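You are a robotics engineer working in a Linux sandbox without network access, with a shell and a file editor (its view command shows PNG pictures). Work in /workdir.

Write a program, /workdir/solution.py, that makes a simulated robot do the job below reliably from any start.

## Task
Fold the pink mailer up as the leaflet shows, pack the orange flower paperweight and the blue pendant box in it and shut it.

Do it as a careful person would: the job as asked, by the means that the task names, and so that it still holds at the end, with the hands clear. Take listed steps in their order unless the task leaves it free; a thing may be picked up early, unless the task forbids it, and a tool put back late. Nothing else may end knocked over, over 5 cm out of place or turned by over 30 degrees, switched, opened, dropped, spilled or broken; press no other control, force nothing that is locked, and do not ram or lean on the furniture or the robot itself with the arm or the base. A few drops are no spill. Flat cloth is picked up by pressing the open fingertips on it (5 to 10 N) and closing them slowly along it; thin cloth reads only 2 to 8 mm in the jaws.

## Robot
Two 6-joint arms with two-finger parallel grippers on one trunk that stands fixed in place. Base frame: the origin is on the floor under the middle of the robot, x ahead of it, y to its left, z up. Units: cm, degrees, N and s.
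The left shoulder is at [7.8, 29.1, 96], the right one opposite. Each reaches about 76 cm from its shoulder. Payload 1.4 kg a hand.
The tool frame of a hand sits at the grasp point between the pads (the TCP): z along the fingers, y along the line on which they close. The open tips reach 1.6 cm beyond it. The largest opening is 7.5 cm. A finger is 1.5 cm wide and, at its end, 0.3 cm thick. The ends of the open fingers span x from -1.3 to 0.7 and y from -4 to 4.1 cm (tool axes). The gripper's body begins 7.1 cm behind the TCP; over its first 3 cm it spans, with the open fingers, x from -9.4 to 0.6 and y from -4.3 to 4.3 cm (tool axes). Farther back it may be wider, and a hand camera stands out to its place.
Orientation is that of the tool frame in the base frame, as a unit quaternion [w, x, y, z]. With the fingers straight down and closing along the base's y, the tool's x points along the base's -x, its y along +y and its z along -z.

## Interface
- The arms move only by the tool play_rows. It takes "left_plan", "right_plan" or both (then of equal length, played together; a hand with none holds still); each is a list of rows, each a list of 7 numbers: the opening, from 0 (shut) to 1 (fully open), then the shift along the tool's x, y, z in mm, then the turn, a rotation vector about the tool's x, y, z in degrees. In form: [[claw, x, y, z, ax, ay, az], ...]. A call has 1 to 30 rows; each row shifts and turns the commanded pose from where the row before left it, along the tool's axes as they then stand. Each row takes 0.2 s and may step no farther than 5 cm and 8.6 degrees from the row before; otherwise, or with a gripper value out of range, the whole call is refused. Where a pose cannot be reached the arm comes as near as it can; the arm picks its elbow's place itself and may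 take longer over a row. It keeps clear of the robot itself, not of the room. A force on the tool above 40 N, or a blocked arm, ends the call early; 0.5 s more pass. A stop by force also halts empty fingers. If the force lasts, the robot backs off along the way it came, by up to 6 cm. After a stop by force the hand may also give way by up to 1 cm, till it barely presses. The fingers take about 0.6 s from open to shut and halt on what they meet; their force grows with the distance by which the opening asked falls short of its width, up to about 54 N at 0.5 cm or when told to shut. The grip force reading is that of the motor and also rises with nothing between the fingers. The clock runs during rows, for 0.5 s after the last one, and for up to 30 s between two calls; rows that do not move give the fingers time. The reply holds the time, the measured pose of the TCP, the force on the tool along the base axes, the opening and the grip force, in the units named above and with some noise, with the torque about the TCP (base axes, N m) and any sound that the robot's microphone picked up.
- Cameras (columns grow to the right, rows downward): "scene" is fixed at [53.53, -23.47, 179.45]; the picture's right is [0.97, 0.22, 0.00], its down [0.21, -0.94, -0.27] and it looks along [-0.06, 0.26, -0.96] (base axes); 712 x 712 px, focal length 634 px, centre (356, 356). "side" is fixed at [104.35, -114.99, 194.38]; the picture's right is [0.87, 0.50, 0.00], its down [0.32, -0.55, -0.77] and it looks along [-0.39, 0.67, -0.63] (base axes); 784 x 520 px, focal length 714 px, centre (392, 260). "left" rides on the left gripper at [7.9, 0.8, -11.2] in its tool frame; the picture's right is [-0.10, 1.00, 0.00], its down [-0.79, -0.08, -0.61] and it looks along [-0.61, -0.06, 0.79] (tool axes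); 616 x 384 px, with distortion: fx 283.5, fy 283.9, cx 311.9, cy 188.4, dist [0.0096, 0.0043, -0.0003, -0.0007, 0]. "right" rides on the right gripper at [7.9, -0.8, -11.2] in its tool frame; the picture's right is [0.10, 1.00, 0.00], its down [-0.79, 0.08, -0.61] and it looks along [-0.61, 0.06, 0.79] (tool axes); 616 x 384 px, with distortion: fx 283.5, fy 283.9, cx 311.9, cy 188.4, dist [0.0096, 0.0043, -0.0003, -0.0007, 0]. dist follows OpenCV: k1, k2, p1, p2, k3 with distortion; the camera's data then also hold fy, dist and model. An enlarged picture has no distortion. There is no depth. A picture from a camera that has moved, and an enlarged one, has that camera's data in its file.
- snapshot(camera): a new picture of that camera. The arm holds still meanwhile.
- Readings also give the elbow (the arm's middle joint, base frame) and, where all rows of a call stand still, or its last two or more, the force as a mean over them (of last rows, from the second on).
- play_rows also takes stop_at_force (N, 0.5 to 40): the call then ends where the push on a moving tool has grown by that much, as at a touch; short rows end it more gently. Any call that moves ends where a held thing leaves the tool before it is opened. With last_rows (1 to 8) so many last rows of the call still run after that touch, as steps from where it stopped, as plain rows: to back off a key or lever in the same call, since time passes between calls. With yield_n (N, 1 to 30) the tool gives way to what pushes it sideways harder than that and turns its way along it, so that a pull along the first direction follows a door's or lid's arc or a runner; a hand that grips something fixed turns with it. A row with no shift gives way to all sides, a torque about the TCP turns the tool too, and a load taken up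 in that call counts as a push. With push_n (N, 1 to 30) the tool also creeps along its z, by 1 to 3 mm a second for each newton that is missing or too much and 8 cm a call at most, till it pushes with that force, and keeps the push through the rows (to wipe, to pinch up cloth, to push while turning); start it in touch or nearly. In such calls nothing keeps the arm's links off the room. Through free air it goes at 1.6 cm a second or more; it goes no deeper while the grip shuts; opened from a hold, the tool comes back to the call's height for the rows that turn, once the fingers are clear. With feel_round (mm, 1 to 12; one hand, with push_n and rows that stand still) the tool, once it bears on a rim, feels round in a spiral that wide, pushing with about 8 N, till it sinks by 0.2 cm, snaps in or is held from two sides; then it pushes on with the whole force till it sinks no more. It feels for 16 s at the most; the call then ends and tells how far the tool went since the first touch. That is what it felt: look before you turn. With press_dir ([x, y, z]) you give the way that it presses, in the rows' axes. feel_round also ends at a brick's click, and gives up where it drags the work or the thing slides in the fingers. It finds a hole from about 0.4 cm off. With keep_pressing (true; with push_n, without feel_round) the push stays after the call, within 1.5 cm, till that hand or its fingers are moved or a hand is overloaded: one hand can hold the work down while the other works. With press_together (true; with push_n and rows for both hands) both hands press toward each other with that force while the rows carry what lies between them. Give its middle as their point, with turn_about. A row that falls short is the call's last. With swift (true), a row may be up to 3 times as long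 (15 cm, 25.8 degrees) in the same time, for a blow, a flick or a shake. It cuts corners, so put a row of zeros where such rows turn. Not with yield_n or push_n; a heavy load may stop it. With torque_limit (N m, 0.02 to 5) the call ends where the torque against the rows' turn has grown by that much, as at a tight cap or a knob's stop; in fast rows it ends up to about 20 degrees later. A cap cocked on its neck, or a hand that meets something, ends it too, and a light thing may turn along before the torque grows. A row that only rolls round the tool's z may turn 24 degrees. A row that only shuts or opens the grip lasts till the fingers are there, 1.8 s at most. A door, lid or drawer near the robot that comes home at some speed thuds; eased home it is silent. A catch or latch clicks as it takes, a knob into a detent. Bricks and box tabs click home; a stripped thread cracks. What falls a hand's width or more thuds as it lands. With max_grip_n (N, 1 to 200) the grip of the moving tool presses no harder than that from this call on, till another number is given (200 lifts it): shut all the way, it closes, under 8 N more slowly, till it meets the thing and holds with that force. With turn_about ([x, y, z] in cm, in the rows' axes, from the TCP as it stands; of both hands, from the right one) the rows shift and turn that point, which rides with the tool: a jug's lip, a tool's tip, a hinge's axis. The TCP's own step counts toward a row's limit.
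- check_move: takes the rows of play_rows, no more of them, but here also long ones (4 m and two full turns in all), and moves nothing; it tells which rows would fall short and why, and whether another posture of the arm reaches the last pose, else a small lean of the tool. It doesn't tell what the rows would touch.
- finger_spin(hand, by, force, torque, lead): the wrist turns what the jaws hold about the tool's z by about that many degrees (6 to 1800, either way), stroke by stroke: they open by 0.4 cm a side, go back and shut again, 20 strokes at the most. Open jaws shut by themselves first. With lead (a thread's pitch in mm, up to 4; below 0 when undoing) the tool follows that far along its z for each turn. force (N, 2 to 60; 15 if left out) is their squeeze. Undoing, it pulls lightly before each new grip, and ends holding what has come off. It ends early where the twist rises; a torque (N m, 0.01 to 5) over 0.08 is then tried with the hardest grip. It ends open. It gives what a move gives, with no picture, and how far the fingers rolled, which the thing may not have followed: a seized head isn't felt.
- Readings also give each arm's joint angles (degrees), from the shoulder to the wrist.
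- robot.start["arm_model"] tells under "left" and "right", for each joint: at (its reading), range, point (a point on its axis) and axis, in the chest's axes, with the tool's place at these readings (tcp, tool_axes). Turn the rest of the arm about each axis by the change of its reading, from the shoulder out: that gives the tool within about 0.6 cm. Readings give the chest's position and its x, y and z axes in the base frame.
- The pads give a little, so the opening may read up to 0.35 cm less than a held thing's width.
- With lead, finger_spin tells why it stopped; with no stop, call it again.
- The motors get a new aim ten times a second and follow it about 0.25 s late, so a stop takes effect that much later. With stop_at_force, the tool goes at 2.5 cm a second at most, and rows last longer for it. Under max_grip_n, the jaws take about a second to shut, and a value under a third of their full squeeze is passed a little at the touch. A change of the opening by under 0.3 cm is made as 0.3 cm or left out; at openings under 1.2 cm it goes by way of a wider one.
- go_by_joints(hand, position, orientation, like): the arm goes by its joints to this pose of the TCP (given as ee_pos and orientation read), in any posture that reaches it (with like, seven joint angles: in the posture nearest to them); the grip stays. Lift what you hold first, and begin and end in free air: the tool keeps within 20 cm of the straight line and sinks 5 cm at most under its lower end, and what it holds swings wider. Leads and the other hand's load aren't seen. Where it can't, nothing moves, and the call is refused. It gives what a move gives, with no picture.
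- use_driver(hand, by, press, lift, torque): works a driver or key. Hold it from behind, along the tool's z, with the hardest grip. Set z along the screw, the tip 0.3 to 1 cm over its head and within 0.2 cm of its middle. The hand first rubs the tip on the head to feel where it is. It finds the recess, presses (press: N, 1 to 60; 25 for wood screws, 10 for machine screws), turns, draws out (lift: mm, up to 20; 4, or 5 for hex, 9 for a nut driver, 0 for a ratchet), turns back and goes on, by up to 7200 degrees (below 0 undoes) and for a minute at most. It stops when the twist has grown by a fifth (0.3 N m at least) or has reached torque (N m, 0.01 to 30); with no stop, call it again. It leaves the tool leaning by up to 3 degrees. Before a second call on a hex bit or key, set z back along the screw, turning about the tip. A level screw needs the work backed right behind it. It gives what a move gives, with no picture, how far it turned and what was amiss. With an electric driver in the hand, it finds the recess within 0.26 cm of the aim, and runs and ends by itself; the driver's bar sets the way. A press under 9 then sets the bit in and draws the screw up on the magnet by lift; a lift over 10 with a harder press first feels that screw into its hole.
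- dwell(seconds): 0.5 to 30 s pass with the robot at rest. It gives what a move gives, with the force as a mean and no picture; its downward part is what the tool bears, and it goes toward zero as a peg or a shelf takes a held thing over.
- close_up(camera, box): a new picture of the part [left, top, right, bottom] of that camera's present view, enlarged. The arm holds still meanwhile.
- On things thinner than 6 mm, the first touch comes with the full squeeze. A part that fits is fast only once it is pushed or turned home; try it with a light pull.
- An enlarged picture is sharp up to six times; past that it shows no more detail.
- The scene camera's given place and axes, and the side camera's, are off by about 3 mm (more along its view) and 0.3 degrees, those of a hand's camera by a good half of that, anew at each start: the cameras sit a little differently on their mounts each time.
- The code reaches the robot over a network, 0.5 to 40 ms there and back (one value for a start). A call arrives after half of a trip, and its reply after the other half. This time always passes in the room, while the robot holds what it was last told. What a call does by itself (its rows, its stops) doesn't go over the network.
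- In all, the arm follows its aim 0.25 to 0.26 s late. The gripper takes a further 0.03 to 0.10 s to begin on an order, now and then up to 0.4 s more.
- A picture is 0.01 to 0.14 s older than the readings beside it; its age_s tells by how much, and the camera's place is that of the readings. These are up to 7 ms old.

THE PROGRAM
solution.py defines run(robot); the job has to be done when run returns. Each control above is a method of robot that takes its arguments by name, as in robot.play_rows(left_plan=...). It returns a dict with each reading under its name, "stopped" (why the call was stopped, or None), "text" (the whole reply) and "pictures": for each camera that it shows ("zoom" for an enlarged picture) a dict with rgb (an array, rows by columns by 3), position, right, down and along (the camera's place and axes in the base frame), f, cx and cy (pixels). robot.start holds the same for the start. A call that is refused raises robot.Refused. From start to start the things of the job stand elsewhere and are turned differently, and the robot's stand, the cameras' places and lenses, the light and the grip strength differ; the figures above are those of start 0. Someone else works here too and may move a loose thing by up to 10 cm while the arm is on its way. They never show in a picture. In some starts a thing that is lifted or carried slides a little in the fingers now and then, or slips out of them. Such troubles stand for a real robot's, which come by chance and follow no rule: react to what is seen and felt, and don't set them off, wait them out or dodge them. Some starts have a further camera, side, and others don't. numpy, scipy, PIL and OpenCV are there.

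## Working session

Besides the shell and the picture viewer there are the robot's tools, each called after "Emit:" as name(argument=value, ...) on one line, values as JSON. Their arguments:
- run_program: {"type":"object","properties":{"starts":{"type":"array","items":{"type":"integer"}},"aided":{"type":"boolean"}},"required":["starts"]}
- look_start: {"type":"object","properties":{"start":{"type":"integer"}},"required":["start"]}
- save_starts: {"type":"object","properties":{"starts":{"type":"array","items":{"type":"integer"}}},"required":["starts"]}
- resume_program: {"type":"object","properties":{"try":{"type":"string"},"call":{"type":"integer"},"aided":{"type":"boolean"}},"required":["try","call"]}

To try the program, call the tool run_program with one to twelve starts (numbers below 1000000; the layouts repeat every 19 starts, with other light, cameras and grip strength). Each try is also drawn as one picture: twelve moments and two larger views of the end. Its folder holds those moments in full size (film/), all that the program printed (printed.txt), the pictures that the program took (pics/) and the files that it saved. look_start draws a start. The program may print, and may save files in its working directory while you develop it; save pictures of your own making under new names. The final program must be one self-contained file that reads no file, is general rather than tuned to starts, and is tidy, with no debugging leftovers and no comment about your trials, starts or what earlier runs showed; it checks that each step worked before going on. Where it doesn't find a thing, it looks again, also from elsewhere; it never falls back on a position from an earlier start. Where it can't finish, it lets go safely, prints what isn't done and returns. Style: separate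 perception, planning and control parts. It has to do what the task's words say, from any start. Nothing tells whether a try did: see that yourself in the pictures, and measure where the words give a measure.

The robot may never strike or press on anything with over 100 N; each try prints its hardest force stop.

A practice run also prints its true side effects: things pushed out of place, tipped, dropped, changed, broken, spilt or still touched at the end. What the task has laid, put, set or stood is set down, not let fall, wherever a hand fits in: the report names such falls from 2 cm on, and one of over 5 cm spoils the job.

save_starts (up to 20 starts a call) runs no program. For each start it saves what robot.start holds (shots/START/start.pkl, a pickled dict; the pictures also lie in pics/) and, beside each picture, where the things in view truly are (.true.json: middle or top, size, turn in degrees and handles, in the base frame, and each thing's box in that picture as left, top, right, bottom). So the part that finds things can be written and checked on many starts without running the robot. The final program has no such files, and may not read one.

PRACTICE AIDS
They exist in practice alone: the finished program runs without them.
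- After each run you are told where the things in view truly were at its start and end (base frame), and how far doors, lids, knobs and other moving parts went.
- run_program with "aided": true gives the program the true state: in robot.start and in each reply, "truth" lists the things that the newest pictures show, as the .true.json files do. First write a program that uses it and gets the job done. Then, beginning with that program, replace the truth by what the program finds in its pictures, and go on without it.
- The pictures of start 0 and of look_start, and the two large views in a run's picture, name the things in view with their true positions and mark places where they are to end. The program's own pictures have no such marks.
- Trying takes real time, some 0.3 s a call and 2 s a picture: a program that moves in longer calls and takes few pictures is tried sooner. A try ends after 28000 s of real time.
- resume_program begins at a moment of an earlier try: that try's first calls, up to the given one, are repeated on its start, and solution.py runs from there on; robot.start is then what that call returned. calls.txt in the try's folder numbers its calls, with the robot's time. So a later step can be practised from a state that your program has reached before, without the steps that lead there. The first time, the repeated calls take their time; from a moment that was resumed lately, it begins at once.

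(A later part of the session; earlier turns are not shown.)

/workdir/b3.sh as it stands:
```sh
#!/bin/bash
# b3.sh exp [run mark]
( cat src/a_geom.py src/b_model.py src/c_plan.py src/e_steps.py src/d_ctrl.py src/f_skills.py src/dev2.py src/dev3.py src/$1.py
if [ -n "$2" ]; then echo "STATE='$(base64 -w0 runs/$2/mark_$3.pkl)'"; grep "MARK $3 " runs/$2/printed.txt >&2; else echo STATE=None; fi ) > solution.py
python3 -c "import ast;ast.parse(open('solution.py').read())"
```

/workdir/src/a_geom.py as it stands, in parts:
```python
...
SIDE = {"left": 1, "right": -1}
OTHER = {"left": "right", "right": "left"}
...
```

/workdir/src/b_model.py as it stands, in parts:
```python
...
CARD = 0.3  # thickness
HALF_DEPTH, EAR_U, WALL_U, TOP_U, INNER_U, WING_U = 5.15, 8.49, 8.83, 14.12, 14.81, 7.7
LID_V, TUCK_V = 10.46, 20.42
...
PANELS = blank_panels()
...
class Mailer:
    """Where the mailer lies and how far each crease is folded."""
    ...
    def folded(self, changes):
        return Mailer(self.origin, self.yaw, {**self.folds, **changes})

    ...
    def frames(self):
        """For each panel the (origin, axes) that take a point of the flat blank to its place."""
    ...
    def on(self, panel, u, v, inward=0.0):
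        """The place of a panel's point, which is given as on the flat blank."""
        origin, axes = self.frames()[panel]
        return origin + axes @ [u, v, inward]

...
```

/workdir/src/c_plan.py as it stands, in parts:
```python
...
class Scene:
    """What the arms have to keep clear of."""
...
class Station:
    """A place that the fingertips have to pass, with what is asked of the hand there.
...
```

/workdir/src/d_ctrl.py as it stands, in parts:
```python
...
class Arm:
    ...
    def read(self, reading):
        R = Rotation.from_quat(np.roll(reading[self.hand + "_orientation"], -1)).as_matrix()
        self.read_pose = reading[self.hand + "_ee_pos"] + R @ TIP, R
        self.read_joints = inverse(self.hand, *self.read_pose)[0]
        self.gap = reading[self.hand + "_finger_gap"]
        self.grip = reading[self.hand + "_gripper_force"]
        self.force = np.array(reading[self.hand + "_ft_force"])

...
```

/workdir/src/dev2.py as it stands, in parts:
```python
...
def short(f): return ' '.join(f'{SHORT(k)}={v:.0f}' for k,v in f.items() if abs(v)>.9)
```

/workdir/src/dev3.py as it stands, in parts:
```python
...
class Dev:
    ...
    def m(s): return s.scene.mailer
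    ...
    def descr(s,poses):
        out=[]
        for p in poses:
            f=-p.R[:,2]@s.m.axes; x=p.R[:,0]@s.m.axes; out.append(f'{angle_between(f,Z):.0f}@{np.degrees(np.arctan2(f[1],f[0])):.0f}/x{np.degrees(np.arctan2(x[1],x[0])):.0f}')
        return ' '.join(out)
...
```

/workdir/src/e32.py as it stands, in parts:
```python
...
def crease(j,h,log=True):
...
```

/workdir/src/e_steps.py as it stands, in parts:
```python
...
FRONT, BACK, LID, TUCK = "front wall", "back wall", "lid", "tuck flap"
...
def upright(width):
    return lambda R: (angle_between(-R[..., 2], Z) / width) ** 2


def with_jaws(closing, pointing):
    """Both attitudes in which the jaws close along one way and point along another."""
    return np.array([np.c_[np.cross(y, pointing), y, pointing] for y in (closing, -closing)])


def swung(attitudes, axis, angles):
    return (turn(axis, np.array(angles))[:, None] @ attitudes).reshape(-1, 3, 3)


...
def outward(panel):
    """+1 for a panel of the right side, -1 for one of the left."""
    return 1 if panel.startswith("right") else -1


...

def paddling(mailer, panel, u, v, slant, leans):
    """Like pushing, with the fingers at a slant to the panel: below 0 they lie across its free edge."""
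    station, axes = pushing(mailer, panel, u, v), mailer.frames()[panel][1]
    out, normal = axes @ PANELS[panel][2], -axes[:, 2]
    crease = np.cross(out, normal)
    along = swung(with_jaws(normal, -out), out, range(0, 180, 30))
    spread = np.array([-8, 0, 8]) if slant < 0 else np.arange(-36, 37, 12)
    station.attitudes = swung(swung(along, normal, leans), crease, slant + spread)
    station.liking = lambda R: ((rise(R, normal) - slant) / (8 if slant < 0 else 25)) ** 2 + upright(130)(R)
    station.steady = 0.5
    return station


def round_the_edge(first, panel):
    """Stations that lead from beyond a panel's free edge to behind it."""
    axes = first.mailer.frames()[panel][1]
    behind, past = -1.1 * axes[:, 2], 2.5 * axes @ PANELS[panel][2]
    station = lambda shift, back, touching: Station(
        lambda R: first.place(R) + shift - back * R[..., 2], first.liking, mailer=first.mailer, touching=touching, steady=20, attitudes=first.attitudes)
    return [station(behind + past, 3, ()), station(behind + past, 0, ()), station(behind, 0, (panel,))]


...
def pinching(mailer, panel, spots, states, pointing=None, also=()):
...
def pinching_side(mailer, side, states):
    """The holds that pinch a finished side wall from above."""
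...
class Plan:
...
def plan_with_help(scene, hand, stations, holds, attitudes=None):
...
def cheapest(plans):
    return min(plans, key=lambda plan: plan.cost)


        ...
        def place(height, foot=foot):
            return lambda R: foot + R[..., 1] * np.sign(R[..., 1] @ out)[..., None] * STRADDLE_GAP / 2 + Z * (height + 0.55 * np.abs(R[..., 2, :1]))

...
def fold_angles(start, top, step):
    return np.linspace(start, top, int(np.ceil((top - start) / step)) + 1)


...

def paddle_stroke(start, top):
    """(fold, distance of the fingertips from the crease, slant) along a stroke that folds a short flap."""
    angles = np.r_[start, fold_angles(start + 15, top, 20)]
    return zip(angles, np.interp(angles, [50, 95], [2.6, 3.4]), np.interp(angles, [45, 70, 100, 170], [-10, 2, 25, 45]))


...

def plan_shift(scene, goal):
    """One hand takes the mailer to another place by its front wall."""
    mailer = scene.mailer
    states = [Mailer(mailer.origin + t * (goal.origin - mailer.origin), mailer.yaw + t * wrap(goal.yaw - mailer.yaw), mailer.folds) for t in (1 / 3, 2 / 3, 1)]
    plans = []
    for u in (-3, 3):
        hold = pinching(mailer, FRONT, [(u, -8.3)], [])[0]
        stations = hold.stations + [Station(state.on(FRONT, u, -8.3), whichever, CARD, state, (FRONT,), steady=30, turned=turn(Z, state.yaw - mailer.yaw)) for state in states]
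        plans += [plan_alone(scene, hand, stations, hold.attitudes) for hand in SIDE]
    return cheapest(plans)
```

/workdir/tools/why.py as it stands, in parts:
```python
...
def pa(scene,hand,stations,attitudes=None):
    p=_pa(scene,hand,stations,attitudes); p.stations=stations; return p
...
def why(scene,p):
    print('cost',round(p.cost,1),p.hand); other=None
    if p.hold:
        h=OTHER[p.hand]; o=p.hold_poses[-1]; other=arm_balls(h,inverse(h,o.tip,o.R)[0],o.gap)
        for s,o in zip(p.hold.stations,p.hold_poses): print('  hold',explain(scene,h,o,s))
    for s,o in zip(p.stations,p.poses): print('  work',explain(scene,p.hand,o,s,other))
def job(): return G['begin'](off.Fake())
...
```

```bash
cd /workdir && cat src/dev2.py src/dev3.py src/e43.py src/e42.py src/e41.py src/e40.py tools/off.py tools/why.py; sed -n 1,90p src/x_lab.py
```

```text
import base64, zlib, pickle, sys, io
np.set_printoptions(precision=2,suppress=True,linewidth=200)
class Counted:
    def __init__(s,robot,n=0,T=None): s.robot=robot; s.n=n; s.start=robot.start; s.Refused=robot.Refused; s.T=T or {}; s.take(robot.start); s.t=0
    def take(s,r):
        for t in r.get('truth',[]): s.T[t['name'].replace('pink mailer ','')]=t
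        s.t=r.get('time_s',0)
    def __getattr__(s,name):
        def call(**kw):
            s.n+=1; r=getattr(s.robot,name)(**kw); s.take(r)
            if name in('play_rows','dwell','go_by_joints'):
                ex=[l[:200] for l in r['text'].split('\n') if not l.startswith(('left_','right_','chest','time_s','left joints','right joints','stops so far'))]
                if ex: print('TEXT',s.n,ex)
            return r
        return call
class Pk(pickle.Pickler):
    def persistent_id(s,o): return 'robot' if isinstance(o,Counted) else None
    def reducer_override(s,o):
        if isinstance(o,np.ndarray) and o.size>30000: return np.zeros,(o.shape,o.dtype)
        if type(o).__name__ in globals() and type(o) is globals()[type(o).__name__] and hasattr(o,'__dict__') and type(o).__module__==Pk.__module__: return getattr,(Ref(type(o).__name__),'obj'),o.__dict__
        return NotImplemented
class Ref:
    def __init__(s,n): s.n=n
def _dump(o):
    class P(Pk):
        def persistent_id(s,o): return 'robot' if isinstance(o,Counted) else ('new',o.n) if isinstance(o,Ref) else None
    f=io.BytesIO(); P(f).dump(o); return f.getvalue()
def _load(data,robot):
    class H: pass
    class U(pickle.Unpickler):
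        def persistent_load(s,k):
            if k=='robot': return robot
            h=H(); h.obj=object.__new__(globals()[k[1]]); return h
    return U(io.BytesIO(data)).load()
def mark(job,name):
    r=job.body.robot; job.body.reading=None
    open(f'mark_{name}.pkl','wb').write(zlib.compress(pickle.dumps((r.n,r.T,_dump(job))))); print('MARK',name,'call',r.n,'t',r.t)
def restore(robot):
    n,T,d=pickle.loads(zlib.decompress(base64.b64decode(STATE))); return _load(d,Counted(robot,n,T))
def true_mailer(r):
    m=r.T['pink mailer']; return Mailer(m['centre'],m['yaw'],{k:t['now'] for k,t in r.T.items() if 'now' in t})
SHORT=lambda k:''.join(w[0].upper() for w in k.split())
def short(f): return ' '.join(f'{SHORT(k)}={v:.0f}' for k,v in f.items() if abs(v)>.9)

class Lab: pass
def proj(p,P):
    d=np.asarray(P,float)-p['position']; z=d@p['along']
    return np.stack([p['cx']+p['f']*(d@p['right'])/z,p['cy']+p.get('fy',p['f'])*(d@p['down'])/z],-1)
class Dev:
    @property
    def m(s): return s.scene.mailer
    @property
    def r(s): return s.body.robot
    def zoom(s,cam,P,half):
        c=dict(s.cams[cam])
        if cam in SIDE:
            tip,R=s.body.arms[cam].pose; y=SIDE[cam]
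            c.update(position=tip+R@(np.array([7.9,.8*y,-11.2])-TIP),right=R@[-.1*y,1,0],down=R@[-.79,-.08*y,-.61],along=R@[-.61,-.06*y,.79])
        u=proj(c,P); r=half*c['f']/((np.asarray(P)-c['position'])@c['along']); H,W=c['rgb'].shape[:2]
        return s.r.close_up(camera=cam,box=[int(max(0,u[0]-r)),int(max(0,u[1]-r)),int(min(W,u[0]+r)),int(min(H,u[1]+r))])['pictures']['zoom']
    def sync(s,tag='',P=(0,3,3),half=22,cam='scene'):
        s.zoom(cam,s.m.at(*P),half); t=true_mailer(s.r); print(tag,'| moved',((t.origin-s.m.origin)@s.m.axes)[:2],t.yaw-s.m.yaw,'tilt',s.r.T['pink mailer']['tilt'],short(t.folds)); return t
    def look(s,tag=''): s.scene.mailer=s.sync(tag)
    def loc(s,h): return (s.body.arms[h].tip-s.m.origin)@s.m.axes
    def descr(s,poses):
        out=[]
        for p in poses:
            f=-p.R[:,2]@s.m.axes; x=p.R[:,0]@s.m.axes; out.append(f'{angle_between(f,Z):.0f}@{np.degrees(np.arctan2(f[1],f[0])):.0f}/x{np.degrees(np.arctan2(x[1],x[0])):.0f}')
        return ' '.join(out)
    def plan(s,f,*a,limit=90):
        p=f(s.scene,*a); print(f.__name__,a if f is not plan_shift else '',p.hand,round(p.cost,1),s.descr(p.poses[::3]),'|',s.descr(p.hold_poses[-1:]) if p.hold else ''); assert p.cost<limit; return p
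    def end(s,tag,folds):
        s.scene.mailer=s.m.folded(folds)
        for h in SIDE:
            if np.abs(s.body.arms[h].aim_joints-REST).max()>1: s.body.rest(s.scene,h)
        s.look(tag); mark(s,tag)
    def lift(s,panel,roll=40): s.body.lift_edge(s.scene,s.plan(plan_lift_edge,panel,roll),roll); s.end('L'+SHORT(panel),{panel:16})
    def sweep(s,f,*a,**k): p=s.plan(f,*a,**k); s.body.sweep(s.scene,p); s.end(SHORT(p.panel),{p.panel:.6*a[-1]})
    def shift(s,xy,yaw):
        g=Mailer(xy,yaw,s.m.folds); s.body.shift(s.scene,s.plan(plan_shift,g)); s.scene.mailer=g; s.end('S',{})
    def back(s,ear,top): s.body.turn_by_ear(s.scene,s.plan(plan_back_wall,ear,top)); s.end('K%d'%top,{BACK:.58*top,ear:28})
    def side(s,side,limit=120):
        p=s.plan(plan_side,side,limit=limit); b=s.body; O,T,I=side_flap(side); b.take_hold(s.scene,p); s.scene.mailer=s.m.folded({BACK:87}); s.sync('held')
        if p.creasing: b.crease_top(s.scene,p); s.scene.mailer=s.m.folded({O:52,T:55,I:36}); s.sync('creased',(outward(side)*8,0,5),8,side)
        print('click',b.roll_in(s.scene,p)); b.let_go(b.helper); s.end('R'+side[0].upper(),{O:90,T:80,I:100})
def begin(robot):
    j=restore(robot); j.__class__=Dev; j.body.__class__=Hands; j.body.heard=''; j.body.helper=getattr(j.body,'helper',None); j.body.pinching=getattr(j.body,'pinching',True); return j
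def trace(j,cam,P,half,keys,every=1):
    play=Body.play; k=[0]
    def traced(s,plans,**o):
        ok=play(s,plans,**o); k[0]+=1
        if k[0]%every==0:
            j.zoom(cam,j.m.at(*P),half); t=true_mailer(j.r)
            print(' ',j.r.n,''.join(h[0] for h in plans),[t.folds[x] for x in keys],'L',(s.arms['left'].tip-t.origin)@t.axes,'R',(s.arms['right'].tip-t.origin)@t.axes,'moved',((t.origin-j.m.origin)@j.m.axes)[:2],round(t.yaw-j.m.yaw),'gaps',s.arms['left'].gap,s.arms['right'].gap)
        return ok
    Body.play=traced
    def off(): Body.play=play
    return off
def run(robot):
    j=begin(robot); b=j.body
    off=trace(j,'side',(0,3,10),13,(LID,TUCK),2); j.sweep(plan_tuck_flap,172); off()
    j.sweep(plan_wing,'left lid wing',158); off=trace(j,'side',(0,3,10),16,(LID,'right lid wing'),2);  j.sweep(plan_wing,'right lid wing',158)
def run(robot):
    j=begin(robot); b=j.body; side='right'; O,T,I=side_flap(side); m=j.m
    j.scene.mailer=m.folded({BACK:37,O:0,T:0,I:19}); p=j.plan(plan_side,side); j.scene.mailer=m
    b.travel(j.scene,side,p.rolling[0]); b.trim(side); b.steer(side,p.rolling[1:],6,step=.6); b.travel=b.trim=b.steer=lambda *a,**k:0
    off=trace(j,'right',(8,0,4),6,(BACK,O,T,I)); print(b.roll_in(j.scene,p)); off(); del b.travel,b.trim,b.steer
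    b.let_go(b.helper); j.end('RR',{O:90,T:80,I:100})
    side='left'; O,T,I=side_flap(side); p=j.plan(plan_side,side); b.take_hold(j.scene,p); j.sync('held'); b.crease_top(j.scene,p); j.scene.mailer=j.m.folded({O:52,T:55,I:26}); j.sync('creased',(-8,0,5),8,side)
    b.travel(j.scene,side,p.rolling[0]); b.trim(side); b.steer(side,p.rolling[1:],6,step=.6); b.travel=b.trim=b.steer=lambda *a,**k:0
    off=trace(j,side,(-8,0,4),6,(BACK,O,T,I)); print(b.roll_in(j.scene,p)); off(); del b.travel,b.trim,b.steer
    b.let_go(b.helper); j.end('RL',{O:90,T:80,I:100})
def run(robot):
    j=begin(robot); b=j.body; print(j.m.origin,j.m.yaw)
    j.scene.things={'board':Block((-11,-6.5,0),(11,6.5,1.1),np.array([57,-14.5,74]),turn(Z,35)),'paperweight':Block((-2.2,-2.2,1.1),(2.2,2.2,3.3),np.array([52.8,-17.4,74])),'box':Block((-2.5,-3.5,1.1),(2.5,3.5,3.1),np.array([61.5,-11.5,74]),turn(Z,-51))}
    for ear in ('left front ear','right front ear','left back ear'): j.sweep(plan_ear,ear,152)
    j.shift((42,17),-84); j.sweep(plan_ear,'right back ear',152)
    j.side('right'); j.side('left')
def run(robot):
    j=begin(robot); b=j.body; print(j.m.origin,j.m.yaw,j.scene.things.keys())
    j.scene.things['board']=Block((-11,-6.5,0),(11,6.5,3.3),np.array([56,-15,74]),turn(Z,35))
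    for h in SIDE: b.rest(j.scene,h)
    j.lift(FRONT,42); j.sweep(plan_front_wall,157); j.shift((39,12),-88)
    j.lift('left back ear',36); j.back('left back ear',52); j.back('left back ear',88)
    j.lift('left inner wall',40); j.lift('right inner wall',40)
"""offline: exec solution.py with a kinematic stand-in robot"""
import pickle,sys,numpy as np,time,os
os.chdir('/tmp'); G={'__name__':'sol'}
import types; mod=types.ModuleType('sol'); sys.modules['sol']=mod; G=mod.__dict__
exec(compile(open('/workdir/solution.py').read(),'solution.py','exec'),G)
class Fake:
    Refused=RuntimeError
    def __init__(s): s.start=pickle.load(open('/workdir/shots/9/start.pkl','rb')); s.start['truth']=[]
    def __getattr__(s,n):
        def f(**kw):
            for h in('left','right'):
                if h+'_plan' in kw: assert 0<len(kw[h+'_plan'])<=30
            return {'stopped':None,'text':'','pictures':{**s.start['pictures'],'zoom':s.start['pictures']['scene']}}
        return f
def play(self,plans,**o):
    for h in plans:
        a=self.arms[h]; a.read_joints=a.aim_joints-a.offset; a.read_pose=G['forward'](h,a.read_joints); a.gap=max(a.aim.gap,.3); a.grip=20*(a.aim.gap==0 and 'max_grip_n' in o or a.aim.gap==0 and a.grip>0)
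    return True
G['Body'].play=play
if 'Dev' in G: G['Dev'].sync=lambda s,*a,**k:s.m; G['mark']=lambda *a:None
if __name__=='__main__':
    t=time.time(); G['run'](Fake()); print('cpu',round(time.time()-t,1))
"""offline helpers: from why import *"""
import sys,os; sys.path.insert(0,'/workdir/tools')
import off; G=off.G; globals().update({k:v for k,v in G.items() if not k.startswith('__')})
import numpy as np
NAMES=['upper']*4+['fore']*7+['wrist']*4+['palm']*11+['stalk']*3+['cam']+['finger%d'%i for i in range(15)]*2
def explain(scene,hand,pose,station,other=None):
    q,spare=inverse(hand,pose.tip,pose.R); balls=arm_balls(hand,q,station.gap); out=f'spare {spare:.0f} q {np.round(q)} like {float(station.liking(pose.R[None])[0]):.1f} room {float(scene.clearance(balls,station.mailer,station.touching)):.1f}'
    near=np.minimum(.12*FROM_TIP,1); best=[]
    D={'beam':BEAM.distance(balls)-2,'table':balls[:,2]-TABLE,**{k:b.distance(balls) for k,b in scene.things.items()}}
    for k,d in (station.mailer or scene.mailer).distances(balls).items(): D[k]=np.where(FROM_TIP<7,9,d) if k in station.touching else d
    for k,d in D.items():
        g=np.where(FROM_TIP<2,9,d-RADII); g[:2]=9; best.append((round(float(g.min()),1),k,NAMES[g.argmin()]))
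    out+=' '+str(sorted(best)[:2])
    if other is not None: out+=f' arms {float(arm_clearance(balls,other)):.1f}'
    return out
_log=[]
_pwh=G['plan_with_help']
def pwh(scene,hand,stations,holds,attitudes=None):
    p=_pwh(scene,hand,stations,holds,attitudes); p.stations=stations; return p
G['plan_with_help']=pwh
_pa=G['plan_alone']
def pa(scene,hand,stations,attitudes=None):
    p=_pa(scene,hand,stations,attitudes); p.stations=stations; return p
G['plan_alone']=pa
def why(scene,p):
    print('cost',round(p.cost,1),p.hand); other=None
    if p.hold:
        h=OTHER[p.hand]; o=p.hold_poses[-1]; other=arm_balls(h,inverse(h,o.tip,o.R)[0],o.gap)
        for s,o in zip(p.hold.stations,p.hold_poses): print('  hold',explain(scene,h,o,s))
    for s,o in zip(p.stations,p.poses): print('  work',explain(scene,p.hand,o,s,other))
def job(): return G['begin'](off.Fake())
def pwh(scene,hand,stations,holds,attitudes=None):
    work=Course(scene,hand,stations,attitudes); cost,poses,free=work.best(); plans=[]
    for rank,hold in enumerate(holds):
        helper=Course(scene,OTHER[hand],hold.stations,hold.attitudes); balls=helper.best(free[::max(1,len(free)//4)],REST)[2]
        wc,poses,balls=work.best(balls[-1],REST); hc,hp,_=helper.best(balls,REST); plans.append(Plan(wc+hc+rank,hand,poses,hold,hp))
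    p=cheapest(plans); p.stations=stations; return p
G['plan_with_help']=pwh

def proj(p,P):
    d=np.asarray(P,float)-p['position']; z=d@p['along']
    return np.stack([p['cx']+p['f']*(d@p['right'])/z,p['cy']+p.get('fy',p['f'])*(d@p['down'])/z],-1)
def undist(p):
    if 'dist' not in p: return p
    K=np.array([[p['f'],0,p['cx']],[0,p['fy'],p['cy']],[0,0,1]])
    return {**{k:v for k,v in p.items() if k!='dist'},'rgb':cv2.undistort(p['rgb'],K,np.array(p['dist']))}
def pinkness(rgb):
    f=rgb.astype(np.float32)+2; return (f[...,0]-f[...,1])/f[...,0]-np.maximum(0,f[...,1]-f[...,2])/f[...,0]*1.5
def moved(p,x,c):
    R=rot_exp(x[3:]); return {**p,'position':c+x[:3]+R@(p['position']-c),**{k:R@p[k] for k in ('right','down','along')}}
def flat_samples():
    S=20; m=np.zeros((45*S,45*S),np.uint8)
    for n,P in PANELS.items(): cv2.fillPoly(m,[np.round((P[3][:,:2]+[22,15])*S).astype(np.int32)],1)
    pts=[];nr=[]
    for n,P in PANELS.items():
        P=P[3][:,:2]
        for a,b in zip(P,np.roll(P,-1,0)):
            L=np.linalg.norm(b-a); k=max(1,int(L/.4)); d=(b-a)/L; nn=np.array([d[1],-d[0]])
            for t in (np.arange(k)+.5)/k:
                x=a+t*(b-a)
                if not any(m[tuple(np.round((x+nn*e+[22,15])*S).astype(int)[::-1])] for e in (.15,.4,.8)): pts.append([*x,.3]); nr.append([*nn,0])
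    return np.array(pts),np.array(nr)
def fit_flat(p,Mp,MR,c,x0=None):
    p=undist(p); pts,nr=flat_samples(); P=Mp+pts@MR.T; N=nr@MR.T
    pk=cv2.GaussianBlur(pinkness(p['rgb']),(0,0),.8); lum=p['rgb'].max(-1).astype(np.float32); H,W=pk.shape
    x=np.zeros(6) if x0 is None else x0.copy()
    for L in (30,30,20,12,8,5,4,4):
        q=moved(p,x,c); Pz=P
        uv=proj(q,Pz); n=proj(q,Pz+N*.05)-uv; tt=proj(q,Pz+np.cross(N,[0,0,1])*.05)-uv; n2=tt[:,::-1]*[1,-1]; n=n2*np.sign((n2*n).sum(1))[:,None]; n/=np.linalg.norm(n,axis=1)[:,None]
        t=np.arange(-L-3,L+3.1,.5); S=(uv[:,None]+t[None,:,None]*n[:,None]).astype(np.float32)
        a=cv2.remap(pk,S[...,0],S[...,1],1,borderValue=np.nan); l=cv2.remap(lum,S[...,0],S[...,1],1)
        g=np.nan_to_num(a[:,4:-8]-a[:,8:-4])*((l[:,12:]>.6*l[:,:-12])&(a[:,:-12]>.15)&(a[:,12:]<.13))
        k=g.argmax(1); ok=(g.max(1)>.06)&((Pz-q['position'])@q['along']>3); d=t[k+6]
        J=np.stack([((proj(moved(p,x+np.eye(6)[i]*.01,c),Pz)-uv)*n).sum(1)/.01 for i in range(6)],1)[ok]; r=d[ok]; dx=np.zeros(6)
        for _ in range(8):
            w=1/(1+((r-J@dx)/max(.7,L/5))**2); Wp=np.diag([1,1,1,.1,.1,.1])
            dx=np.linalg.solve(J.T@(J*w[:,None])+Wp,J.T@(w*r)-Wp@x)
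        x+=dx
    return x,ok.sum(),np.median(np.abs(r-J@dx))
def degs(a,b): return np.degrees(np.arccos(np.clip((a*b).sum(-1),-1,1)))
def lean_cost(way,width): return lambda R:(degs(-R[...,2],unit(way))/width)**2
class Lab:
    def __init__(s,robot):
        s.body=Body(Counted(robot)); s.cams={k:v for k,v in robot.start['pictures'].items()}; s.scene=Scene(true_mailer(s.body.robot),{})
    @property
    def m(s): return s.scene.mailer
    @property
    def r(s): return s.body.robot
    def snap(s,cam): s.cams[cam]=s.r.snapshot(camera=cam)['pictures'][cam]; return s.cams[cam]
    def zoom(s,cam,P,half):
        c=dict(s.cams[cam])
        if cam in SIDE:
            tip,R=s.body.arms[cam].pose; y=SIDE[cam]
            c.update(position=tip+R@(np.array([7.9,.8*y,-11.2])-TIP),right=R@[-.1*y,1,0],down=R@[-.79,-.08*y,-.61],along=R@[-.61,-.06*y,.79])
        u=proj(c,P); r=half*c['f']/((np.asarray(P)-c['position'])@c['along']); H,W=c['rgb'].shape[:2]
        return s.r.close_up(camera=cam,box=[int(max(0,u[0]-r)),int(max(0,u[1]-r)),int(min(W,u[0]+r)),int(min(H,u[1]+r))])['pictures']['zoom']
    def sync(s,tag='',P=None,half=20,cam='scene'):
        if P is not None: s.zoom(cam,s.m.at(*P),half)
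        t=true_mailer(s.r); print(tag,'| moved',((t.origin-s.m.origin)@s.m.axes)[:2],t.yaw-s.m.yaw,'tilt',s.r.T['pink mailer']['tilt'],short(t.folds)); return t
    def look(s,tag='',P=(0,3,3),half=22): s.scene.mailer=s.sync(tag,P,half)
    def loc(s,h): return (s.body.arms[h].tip-s.m.origin)@s.m.axes
    def show(s,h,tag=''):
        a=s.body.arms[h]; print(tag,h,'tip',s.loc(h),'err',(a.tip-a.aim.tip)@s.m.axes,'F',a.force@s.m.axes,'gap',a.gap,a.grip)
    def descr(s,poses):
        out=[]
        for p in poses:
            f=-p.R[:,2]@s.m.axes; x=p.R[:,0]@s.m.axes; out.append(f'{degs(f,Z):.0f}@{np.degrees(np.arctan2(f[1],f[0])):.0f}/x{np.degrees(np.arctan2(x[1],x[0])):.0f}')
        return ' '.join(out)
    def plan(s,h,stations,**kw):
        c,poses,balls=Course(s.scene,h,stations,**kw).best(s.body.arms[OTHER[h]].balls(),s.body.arms[h].aim_joints); print('plan',h,round(c,1),s.descr(poses)); assert c<150; return poses
    def calib(s,h):
        A=[];y=[]; arm=s.body.arms[h]; m=s.m; home=unit((np.array([6,30*SIDE[h],0])-m.origin)*[1,1,0]); lat=np.cross(Z,home)
        for P,way,x in (((-SIDE[h]*6,2,7),Z+.3*home,home),((0,0,7),Z+.4*home+.5*lat,home-lat),((0,5,7),Z+.4*home-.5*lat,home+lat)):
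            p=s.plan(h,[Station(m.at(*P),lambda R:lean_cost(way,15)(R)+(degs(R[...,0],unit(x))/40)**2)])[0]
            s.body.travel(s.scene,h,p); s.body.move(h,[p,p]); c=s.snap(h); tip=arm.read_pose[0]
            x,n,e=fit_flat(c,m.origin,m.axes,tip); J=jacobian(h,arm.read_joints); W=np.array([1,1,1,.2,.2,.2]); A.append(J*W[:,None]); y.append(x*W)
        A=np.vstack(A);y=np.concatenate(y); q=arm.aim_joints-arm.offset; arm.offset=np.linalg.solve(A.T@A+1e-4*np.eye(6),A.T@y); print('calib',h,arm.offset,np.abs(y-A@arm.offset).max())
        arm.aim=Pose(*forward(h,q+arm.offset),arm.aim.gap)
    def drag(s,h,uv,xy,yaw,N=6,gap=7):
        m=s.m; goal=Mailer(xy,yaw,m.folds); k=np.linspace(0,1,4); ms=[Mailer(m.origin+t*(goal.origin-m.origin),m.yaw+t*(yaw-m.yaw),m.folds) for t in k]
        A=np.array([turn(Z,a)@turn(Y,t)@FINGERS_DOWN for a in range(0,360,15) for t in range(-40,41,10)]); cost=np.abs(degs(-A[...,2],Z))/30
        for mm in ms:
            R=mm.axes@A; q,sp=inverse(h,mm.at(*uv,.3),R); cost=cost+tightness((sp-7)/5)+tightness(s.scene.clearance(arm_balls(h,q,gap),mm,('base',),s.body.arms[OTHER[h]].balls()))
        a=A[cost.argmin()]; print('drag',cost.min()); P=[Pose(mm.at(*uv,.3)+Z*tip_reach(mm.axes@a,Z),mm.axes@a,gap,-N*Z) for mm in ms]
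        s.body.travel(s.scene,h,P[0].but(3*Z,load=NO_LOAD)); s.body.move(h,[P[0].but(load=NO_LOAD),P[0]],step=1); s.body.move(h,P[1:],step=1,swing=3)
        s.body.move(h,[P[-1].but(load=NO_LOAD),P[-1].but(4*Z,load=NO_LOAD)],step=1.5); s.scene.mailer=goal
def begin(robot): return Lab(robot) if STATE is None else restore(robot)
def hold_plan(j,h,points,other,gap=0,touching=('base',)):
```

View /workdir/pics/leaf.png

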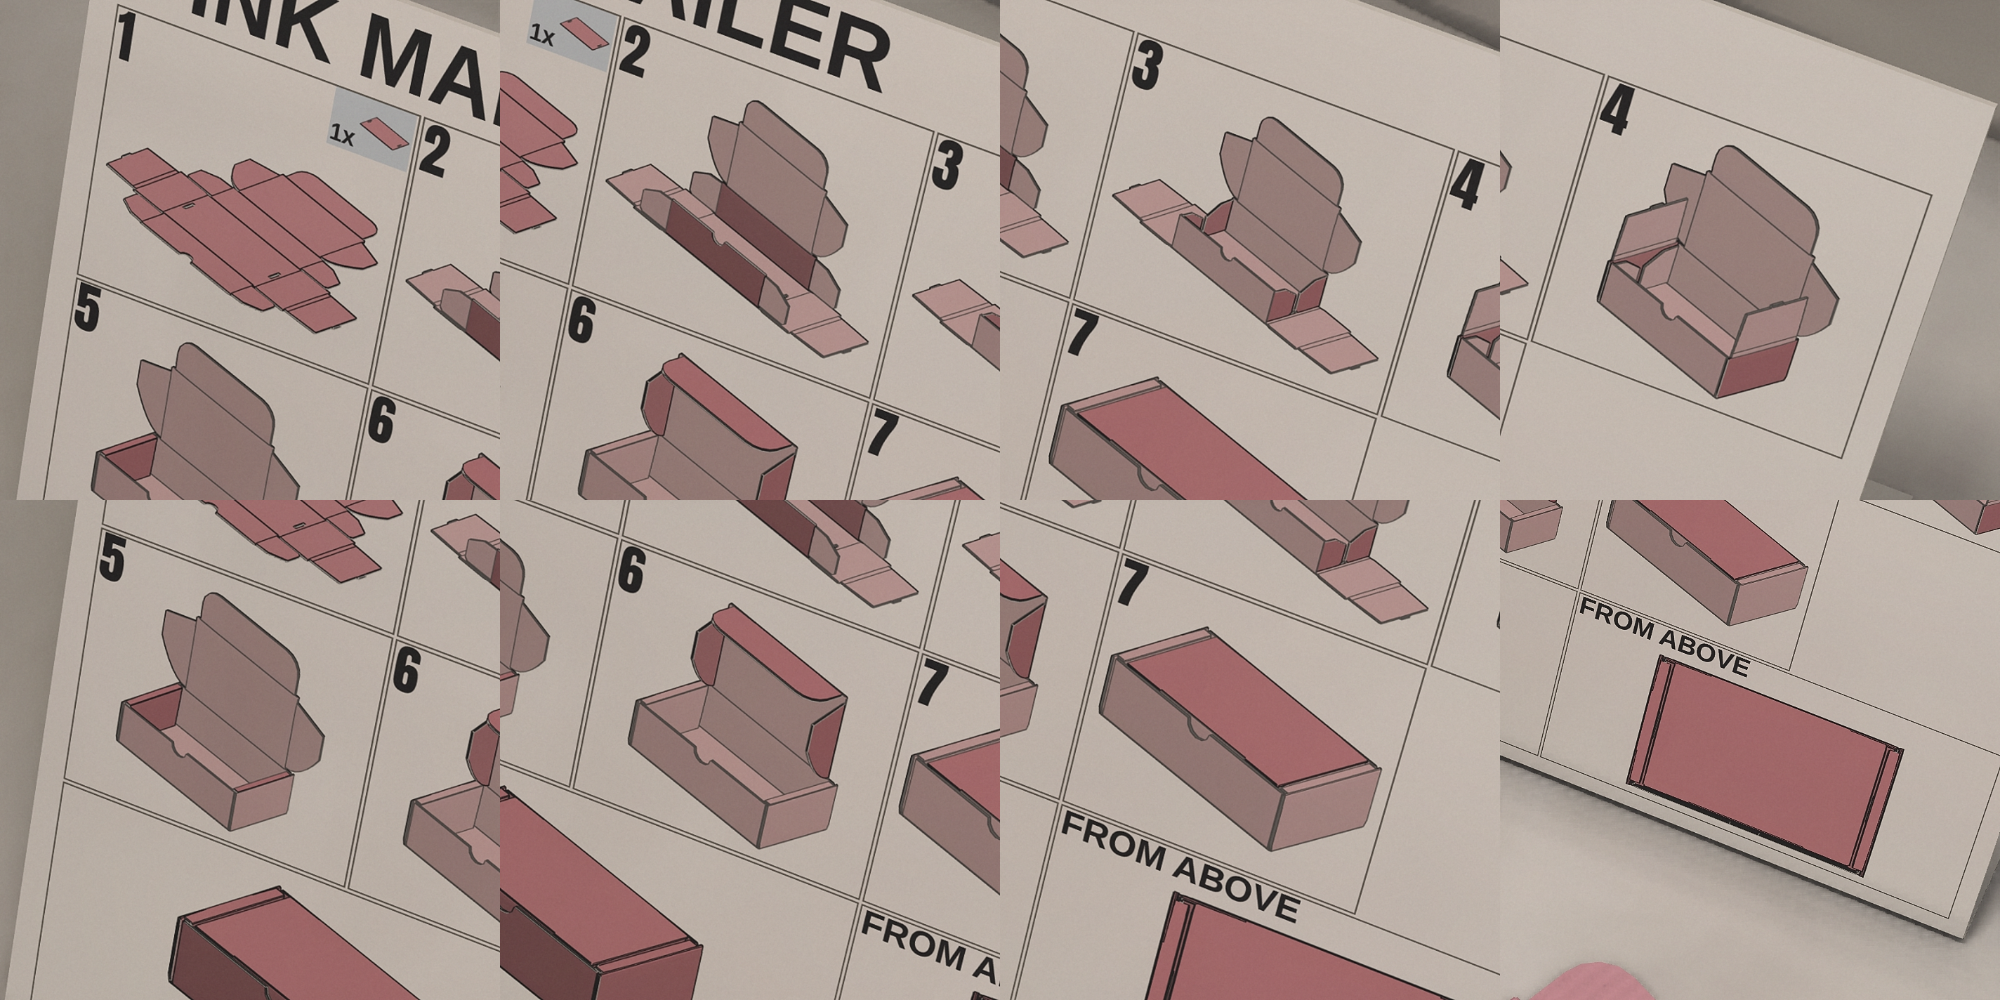

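```bash
cd /workdir && cp src/e_steps.py src/old_e_steps_paddle.txt && python3 - <<'E'
import re
s=open('src/e_steps.py').read()
a=s.index('def paddling('); b=s.index('def round_the_edge(')
s=s[:a]+s[b:]
a=s.index('def paddle_stroke('); b=s.index('def plan_shift(')
s=s[:a]+'''def holding_tray(mailer, hand, states):
    """The holds by which a hand keeps the finished tray in place."""
    s = outward(hand)
    return pinching(mailer, FRONT, [(s * u, -8.2) for u in (5.5, 3)], states) + pinching_side(mailer, hand, states)


def plan_turn(scene, hand, panel, spot, leans, top):
    """The jaws pinch a standing flap and turn it about its crease."""
    mailer = scene.mailer
    axes = mailer.frames()[panel][1]
    attitudes = swung(with_jaws(axes[:, 2], -axes @ PANELS[panel][2]), axes[:, 2], leans)
    point, touching = mailer.on(panel, *spot), (panel,)
    stations = [Station(lambda R: point - 4.5 * R[..., 2], whichever, 3.5, touching=touching), Station(point, whichever, 3.5, touching=touching, steady=50)]
    angles = fold_angles(mailer.folds[panel], top, 19)[1:]
    for state in [mailer.folded({panel: angle}) for angle in angles]:
        stations.append(Station(state.on(panel, *spot), upright(150), CARD, state, touching, steady=50, turned=state.frames()[panel][1] @ axes.T))
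    plan = plan_with_help(scene, hand, stations, holding_tray(mailer, OTHER[hand], [mailer]), attitudes)
    plan.panel, plan.angles = panel, angles
    return plan


def plan_wing(scene, wing, top):
    s = outward(wing)
    return plan_turn(scene, wing.split()[0], wing, (s * (WING_U + 2.6), 16.4), s * np.arange(40, 81, 5), top)


def plan_tuck_flap(scene, top):
    plans = []
    for hand in SIDE:
        s = outward(hand)
        plans.append(plan_turn(scene, hand, TUCK, (s * 4.5, TUCK_V + 2.3), -s * np.arange(0, 91, 10), top))
    return cheapest(plans)


'''+s[b:]
open('src/e_steps.py','w').write(s)
E
./b3.sh e43 070_start9 RL; cat > /tmp/t.py <<'E'
import sys; sys.path.insert(0,'/workdir/tools')
from why import *
j=job(); print(j.m.origin,j.m.yaw,short(j.m.folds))
for w in ('left lid wing','right lid wing'):
    p=plan_wing(j.scene,w,150); print(j.descr(p.poses)); why(j.scene,p); j.scene.mailer=j.m.folded({w:90})
p=plan_tuck_flap(j.scene,95); print(j.descr(p.poses)); why(j.scene,p)
E
timeout 120 python3 /tmp/t.py
```

```text
[42.2 16.9 74. ] -87.0 FW=89 BW=89 RFE=89 RBE=89 ROW=90 RWT=83 RIW=96 LFE=89 LBE=89 LOW=90 LWT=82 LIW=97
35@178/x-179 35@178/x-179 35@-163/x-160 34@-144/x-142 34@-125/x-123 34@-105/x-105 34@-86/x-86 34@-67/x-68 29@-47/x-49 24@-28/x-31
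cost 417.7 left
  hold spare 37 q [ 36.  38. 115. -17.  44. -38.] like 1.8 room 1.7 [(2.3, 'table', 'cam'), (2.4, 'right outer wall', 'finger3')]
  hold spare 34 q [ 41.  45. 109. -22.  47. -33.] like 0.0 room -1.9 [(-0.6, 'right outer wall', 'finger5'), (-0.4, 'right wall top', 'finger5')]
  hold spare 34 q [ 41.  45. 109. -22.  47. -33.] like 0.0 room -1.9 [(-0.6, 'right outer wall', 'finger5'), (-0.4, 'right wall top', 'finger5')]
  work spare 14 q [-10.  36.  76.  74.  55. -98.] like 0.0 room 7.0 [(5.1, 'lid', 'finger7'), (5.5, 'tuck flap', 'finger4')] arms 20.1
  work spare 24 q [ -6.  36.  84.  63.  55. -94.] like 0.0 room 2.6 [(2.8, 'lid', 'finger4'), (3.0, 'tuck flap', 'finger10')] arms 16.3
  work spare 31 q [ -6.  26. 100.  44.  57. -70.] like 0.1 room 2.1 [(2.1, 'lid', 'finger7'), (2.2, 'tuck flap', 'finger10')] arms 15.5
  work spare 35 q [ -3.  18. 112.  28.  63. -47.] like 0.1 room 1.9 [(2.1, 'lid', 'finger7'), (2.1, 'tuck flap', 'finger10')] arms 14.5
  work spare 39 q [  0.  12. 121.  17.  73. -26.] like 0.1 room 1.7 [(1.9, 'tuck flap', 'finger10'), (2.1, 'lid', 'finger7')] arms 13.7
  work spare 40 q [  6.  10. 124.  12.  86.  -5.] like 0.1 room 1.4 [(1.8, 'tuck flap', 'finger10'), (2.1, 'lid', 'finger7')] arms 11.8
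  work spare 40 q [ 11.  11. 123.  14. 100.  15.] like 0.1 room 1.0 [(1.4, 'tuck flap', 'finger13'), (2.1, 'lid', 'finger4')] arms 9.5
  work spare 37 q [ 16.  15. 117.  22. 112.  36.] like 0.1 room 0.4 [(0.9, 'tuck flap', 'finger13'), (1.7, 'lid', 'finger7')] arms 5.9
  work spare 32 q [ 17.  23. 104.  39. 115.  57.] like 0.0 room -0.7 [(-0.1, 'tuck flap', 'palm'), (0.8, 'lid', 'finger7')] arms 2.1
  work spare 27 q [ 16.  31.  90.  55. 114.  78.] like 0.0 room -2.3 [(-1.7, 'tuck flap', 'palm'), (0.1, 'lid', 'finger4')] arms 1.0
50@1/x-2 50@1/x-2 50@-18/x-20 49@-37/x-39 49@-56/x-57 49@-75/x-75 49@-94/x-94 39@-113/x68 19@-134/x49 9@-157/x-150
cost 9039.6 right
  hold spare 20 q [ -8.  24. 124.  37.  40. -98.] like 1.2 room 2.0 [(1.4, 'left inner wall', 'finger3'), (1.4, 'left wall top', 'finger3')]
  hold spare 30 q [ -2.  27. 128.  22.  40. -88.] like 0.0 room 0.5 [(0.7, 'left inner wall', 'finger8'), (0.7, 'left wall top', 'finger8')]
  hold spare 30 q [ -2.  27. 128.  22.  40. -88.] like 0.0 room 0.4 [(0.7, 'left inner wall', 'finger8'), (0.7, 'left wall top', 'finger8')]
  work spare 18 q [ 27.  45.  69.  40.  45. -54.] like 0.0 room 7.6 [(6.6, 'lid', 'finger4'), (7.1, 'tuck flap', 'finger4')] arms 16.6
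  work spare 18 q [ 31.  50.  68.  34.  47. -50.] like 0.0 room 3.7 [(3.4, 'lid', 'finger4'), (3.9, 'tuck flap', 'finger4')] arms 13.7
  work spare 26 q [ 34.  39.  89.  10.  60. -28.] like 0.1 room 3.0 [(2.9, 'lid', 'finger4'), (3.3, 'right lid wing', 'finger11')] arms 13.6
  work spare 30 q [ 39.  34.  98.  -1.  77. -10.] like 0.1 room 3.0 [(2.9, 'lid', 'finger4'), (3.3, 'right lid wing', 'finger11')] arms 12.1
  work spare 30 q [45. 34. 99. -2. 96.  6.] like 0.1 room 3.0 [(2.9, 'lid', 'finger4'), (3.1, 'tuck flap', 'finger4')] arms 10.3
  work spare 28 q [ 50.  37.  93.   6. 114.  23.] like 0.1 room 3.0 [(2.9, 'lid', 'finger4'), (3.1, 'tuck flap', 'finger4')] arms 7.3
  work spare 21 q [ 54.  45.  76.  26. 128.  43.] like 0.1 room 3.0 [(2.8, 'lid', 'finger4'), (3.0, 'tuck flap', 'finger4')] arms 4.3
  work spare 8 q [  61.   66.   44.   63.  128. -103.] like 0.1 room 3.2 [(3.0, 'lid', 'finger3'), (3.4, 'right lid wing', 'finger11')] arms -0.8
  work spare -49 q [ 56.  77.  14.  91. 109. -86.] like 0.0 room 3.3 [(3.9, 'tuck flap', 'palm'), (4.2, 'right lid wing', 'finger12')] arms 1.0
  work spare -63 q [ 44.  75.  14.  95.  99. 102.] like 0.0 room 1.6 [(2.2, 'tuck flap', 'palm'), (2.7, 'lid', 'palm')] arms 3.1
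80@0/x-7 80@0/x-7 80@-3/x60 82@-6/x74 84@-8/x78 87@-10/x80 91@-10/x80
cost 62.7 right
  hold spare 38 q [ 15.  17. 119.  40.  81. -72.] like 0.0 room 2.1 [(2.4, 'left lid wing', 'finger11'), (4.1, 'left inner wall', 'finger3')]
  hold spare 39 q [ 16.  24. 122.  30.  81. -70.] like 0.0 room 0.4 [(1.0, 'tuck flap', 'wrist'), (1.3, 'left lid wing', 'palm')]
  hold spare 39 q [ 16.  24. 122.  30.  81. -70.] like 0.0 room 0.4 [(1.0, 'tuck flap', 'wrist'), (1.3, 'left lid wing', 'palm')]
  work spare 23 q [ 26.  42.  92. -20.  25. -21.] like 0.0 room 7.4 [(3.6, 'lid', 'finger3'), (4.2, 'right lid wing', 'finger3')] arms 6.9
  work spare 25 q [ 31.  46.  87. -22.  29. -17.] like 0.0 room 3.4 [(1.8, 'right lid wing', 'finger3'), (2.7, 'lid', 'finger3')] arms 3.3
  work spare 29 q [ 32.  42.  97. -32.  34. -32.] like 0.3 room 2.7 [(2.0, 'lid', 'finger3'), (2.6, 'right lid wing', 'finger3')] arms 3.7
  work spare 33 q [ 34.  40. 106. -44.  38. -47.] like 0.3 room 2.7 [(2.0, 'lid', 'finger3'), (2.4, 'right lid wing', 'finger3')] arms 3.7
  work spare 32 q [ 36.  42. 113. -56.  41. -63.] like 0.3 room 3.2 [(1.8, 'right lid wing', 'finger3'), (2.0, 'lid', 'finger3')] arms 3.8
  work spare 19 q [ 37.  47. 116. -69.  44. -78.] like 0.3 room 1.6 [(1.1, 'right lid wing', 'finger5'), (2.0, 'lid', 'finger3')] arms 3.4
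  work spare 8 q [ 37.  54. 115. -80.  44. -93.] like 0.4 room -0.1 [(0.3, 'right lid wing', 'finger5'), (1.9, 'lid', 'finger3')] arms 3.2MARK RL call 373 t 0
```

```bash
cd /workdir && python3 - <<'E'
s=open('src/e_steps.py').read()
s=s.replace("[(s * u, -8.2) for u in (5.5, 3)], states) + pinching_side","[(s * u, -8.2) for u in (3, -3, 5.5)], states) + pinching_side")
s=s.replace("return plan_turn(scene, wing.split()[0], wing, (s * (WING_U + 2.6), 16.4), s * np.arange(40, 81, 5), top)","return plan_turn(scene, wing.split()[0], wing, (s * (WING_U + 2.8), 16.3), s * np.arange(25, 71, 5), top)")
open('src/e_steps.py','w').write(s)
E
./b3.sh e43 070_start9 RL; cat > /tmp/t.py <<'E'
import sys; sys.path.insert(0,'/workdir/tools')
from why import *
G['plan_with_help']=__import__('why')._pwh
j=job(); f=j.m.folds
for w,ff in (('left lid wing',{}),('right lid wing',{'left lid wing':88})):
  for yaw in (-120,-105,-90,-75,-60):
    print(w,yaw)
    for x in (36,42,48):
      print('  ',x,[int(plan_wing(Scene(Mailer((x,y),yaw,{**f,**ff}),{}),w,146).cost) for y in (-8,0,8,16)])
E
timeout 500 python3 /tmp/t.py
```

```text
left lid wing -120
   36 [4282, 487, 472, 7890]
   42 [5032, 898, 710, 688]
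   48 [10394, 9563, 9148, 1599]
left lid wing -105
   36 [360, 323, 361, 399]
   42 [4266, 4070, 472, 485]
   48 [8875, 4646, 867, 822]
left lid wing -90
   36 [407, 354, 354, 357]
   42 [557, 354, 323, 362]
   48 [1122, 4187, 349, 4135]
left lid wing -75
   36 [406, 408, 354, 354]
   42 [558, 371, 366, 366]
   48 [1019, 556, 368, 274]
left lid wing -60
   36 [8112, 4103, 4062, 372]
   42 [851, 4168, 4053, 366]
   48 [8730, 649, 496, 392]
right lid wing -120
   36 [4062, 4103, 8112, 877]
   42 [4053, 4168, 851, 1482]
   48 [496, 649, 8730, 10097]
right lid wing -105
   36 [355, 408, 406, 955]
   42 [366, 371, 558, 9009]
   48 [368, 556, 955, 10061]
right lid wing -90
   36 [355, 355, 407, 728]
   42 [323, 355, 557, 8587]
   48 [349, 4187, 1122, 9602]
right lid wing -75
   36 [361, 323, 361, 848]
   42 [472, 4070, 4266, 5154]
   48 [867, 4646, 8875, 10087]
right lid wing -60
   36 [472, 487, 4282, 8549]
   42 [710, 898, 5032, 6031]
   48 [9148, 9563, 10394, 12220]MARK RL call 373 t 0
```

```bash
cd /workdir && cat > /tmp/t.py <<'E'
import sys; sys.path.insert(0,'/workdir/tools')
from why import *
import why as W
G['plan_with_help']=lambda scene,hand,stations,holds,att=None: W.pa(scene,hand,stations,att)
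j=job(); f=j.m.folds
w='left lid wing'
for top in (146,130,110):
  for yaw in (-105,-90,-75):
    print(top,yaw,[[int(plan_wing(Scene(Mailer((x,y),yaw,f),{}),w,top).cost) for y in (0,8,16)] for x in (36,42)])
sc=Scene(Mailer((42,8),-90,f),{}); p=plan_wing(sc,w,146); j.scene=sc; print(j.descr(p.poses)); why(sc,p)
E
timeout 500 python3 /tmp/t.py
```

```text
146 -105 [[23, 62, 102], [3771, 176, 188]]
146 -90 [[85, 71, 63], [87, 24, 63]]
146 -75 [[199, 95, 84], [161, 87, 70]]
130 -105 [[2, 10, 49], [3765, 123, 135]]
130 -90 [[2, 2, 10], [1, 2, 10]]
130 -75 [[11, 6, 6], [5, 1, 2]]
110 -105 [[1, 4, 25], [3764, 98, 111]]
110 -90 [[1, 1, 3], [1, 1, 4]]
110 -75 [[1, 1, 1], [1, 1, 1]]
60@179/x-178 60@179/x-178 60@-162/x-160 59@-144/x-142 59@-126/x-124 59@-107/x-106 59@-89/x-89 59@-70/x-71 59@-52/x-54 64@-33/x-36
cost 24.9 left
  work spare 12 q [  -8.   43.   79.   73.   31. -106.] like 0.0 room 7.9 [(7.7, 'left lid wing', 'finger11'), (7.7, 'lid', 'finger4')]
  work spare 22 q [ -3.  41.  87.  58.  30. -96.] like 0.0 room 4.0 [(4.0, 'lid', 'finger4'), (4.2, 'left lid wing', 'finger11')]
  work spare 32 q [ -2.  25. 115.  15.  34. -60.] like 0.2 room 3.3 [(3.5, 'left lid wing', 'finger11'), (3.6, 'lid', 'finger4')]
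  work spare 41 q [  2.  15. 134. -15.  47. -32.] like 0.2 room 3.3 [(3.5, 'left lid wing', 'finger11'), (3.6, 'lid', 'finger4')]
  work spare 30 q [ 10.  10. 145. -30.  68. -13.] like 0.2 room 3.3 [(3.5, 'left lid wing', 'finger11'), (3.6, 'lid', 'finger4')]
  work spare 27 q [ 20.   8. 148. -34.  93.   2.] like 0.2 room 3.3 [(3.5, 'left lid wing', 'finger11'), (3.6, 'lid', 'finger4')]
  work spare 32 q [ 30.  10. 143. -28. 117.  18.] like 0.2 room 3.3 [(3.5, 'left lid wing', 'finger11'), (3.6, 'lid', 'finger4')]
  work spare 42 q [ 37.  17. 131.  -9. 136.  38.] like 0.2 room 3.3 [(3.2, 'lid', 'finger4'), (3.4, 'tuck flap', 'finger4')]
  work spare 31 q [ 40.  28. 110.  25. 147.  68.] like 0.2 room 2.1 [(2.4, 'lid', 'finger4'), (2.7, 'tuck flap', 'palm')]
  work spare 10 q [ 42.  48.  77.  72. 153. 108.] like 0.2 room 0.1 [(0.7, 'tuck flap', 'palm'), (1.3, 'right inner wall', 'cam')]
```

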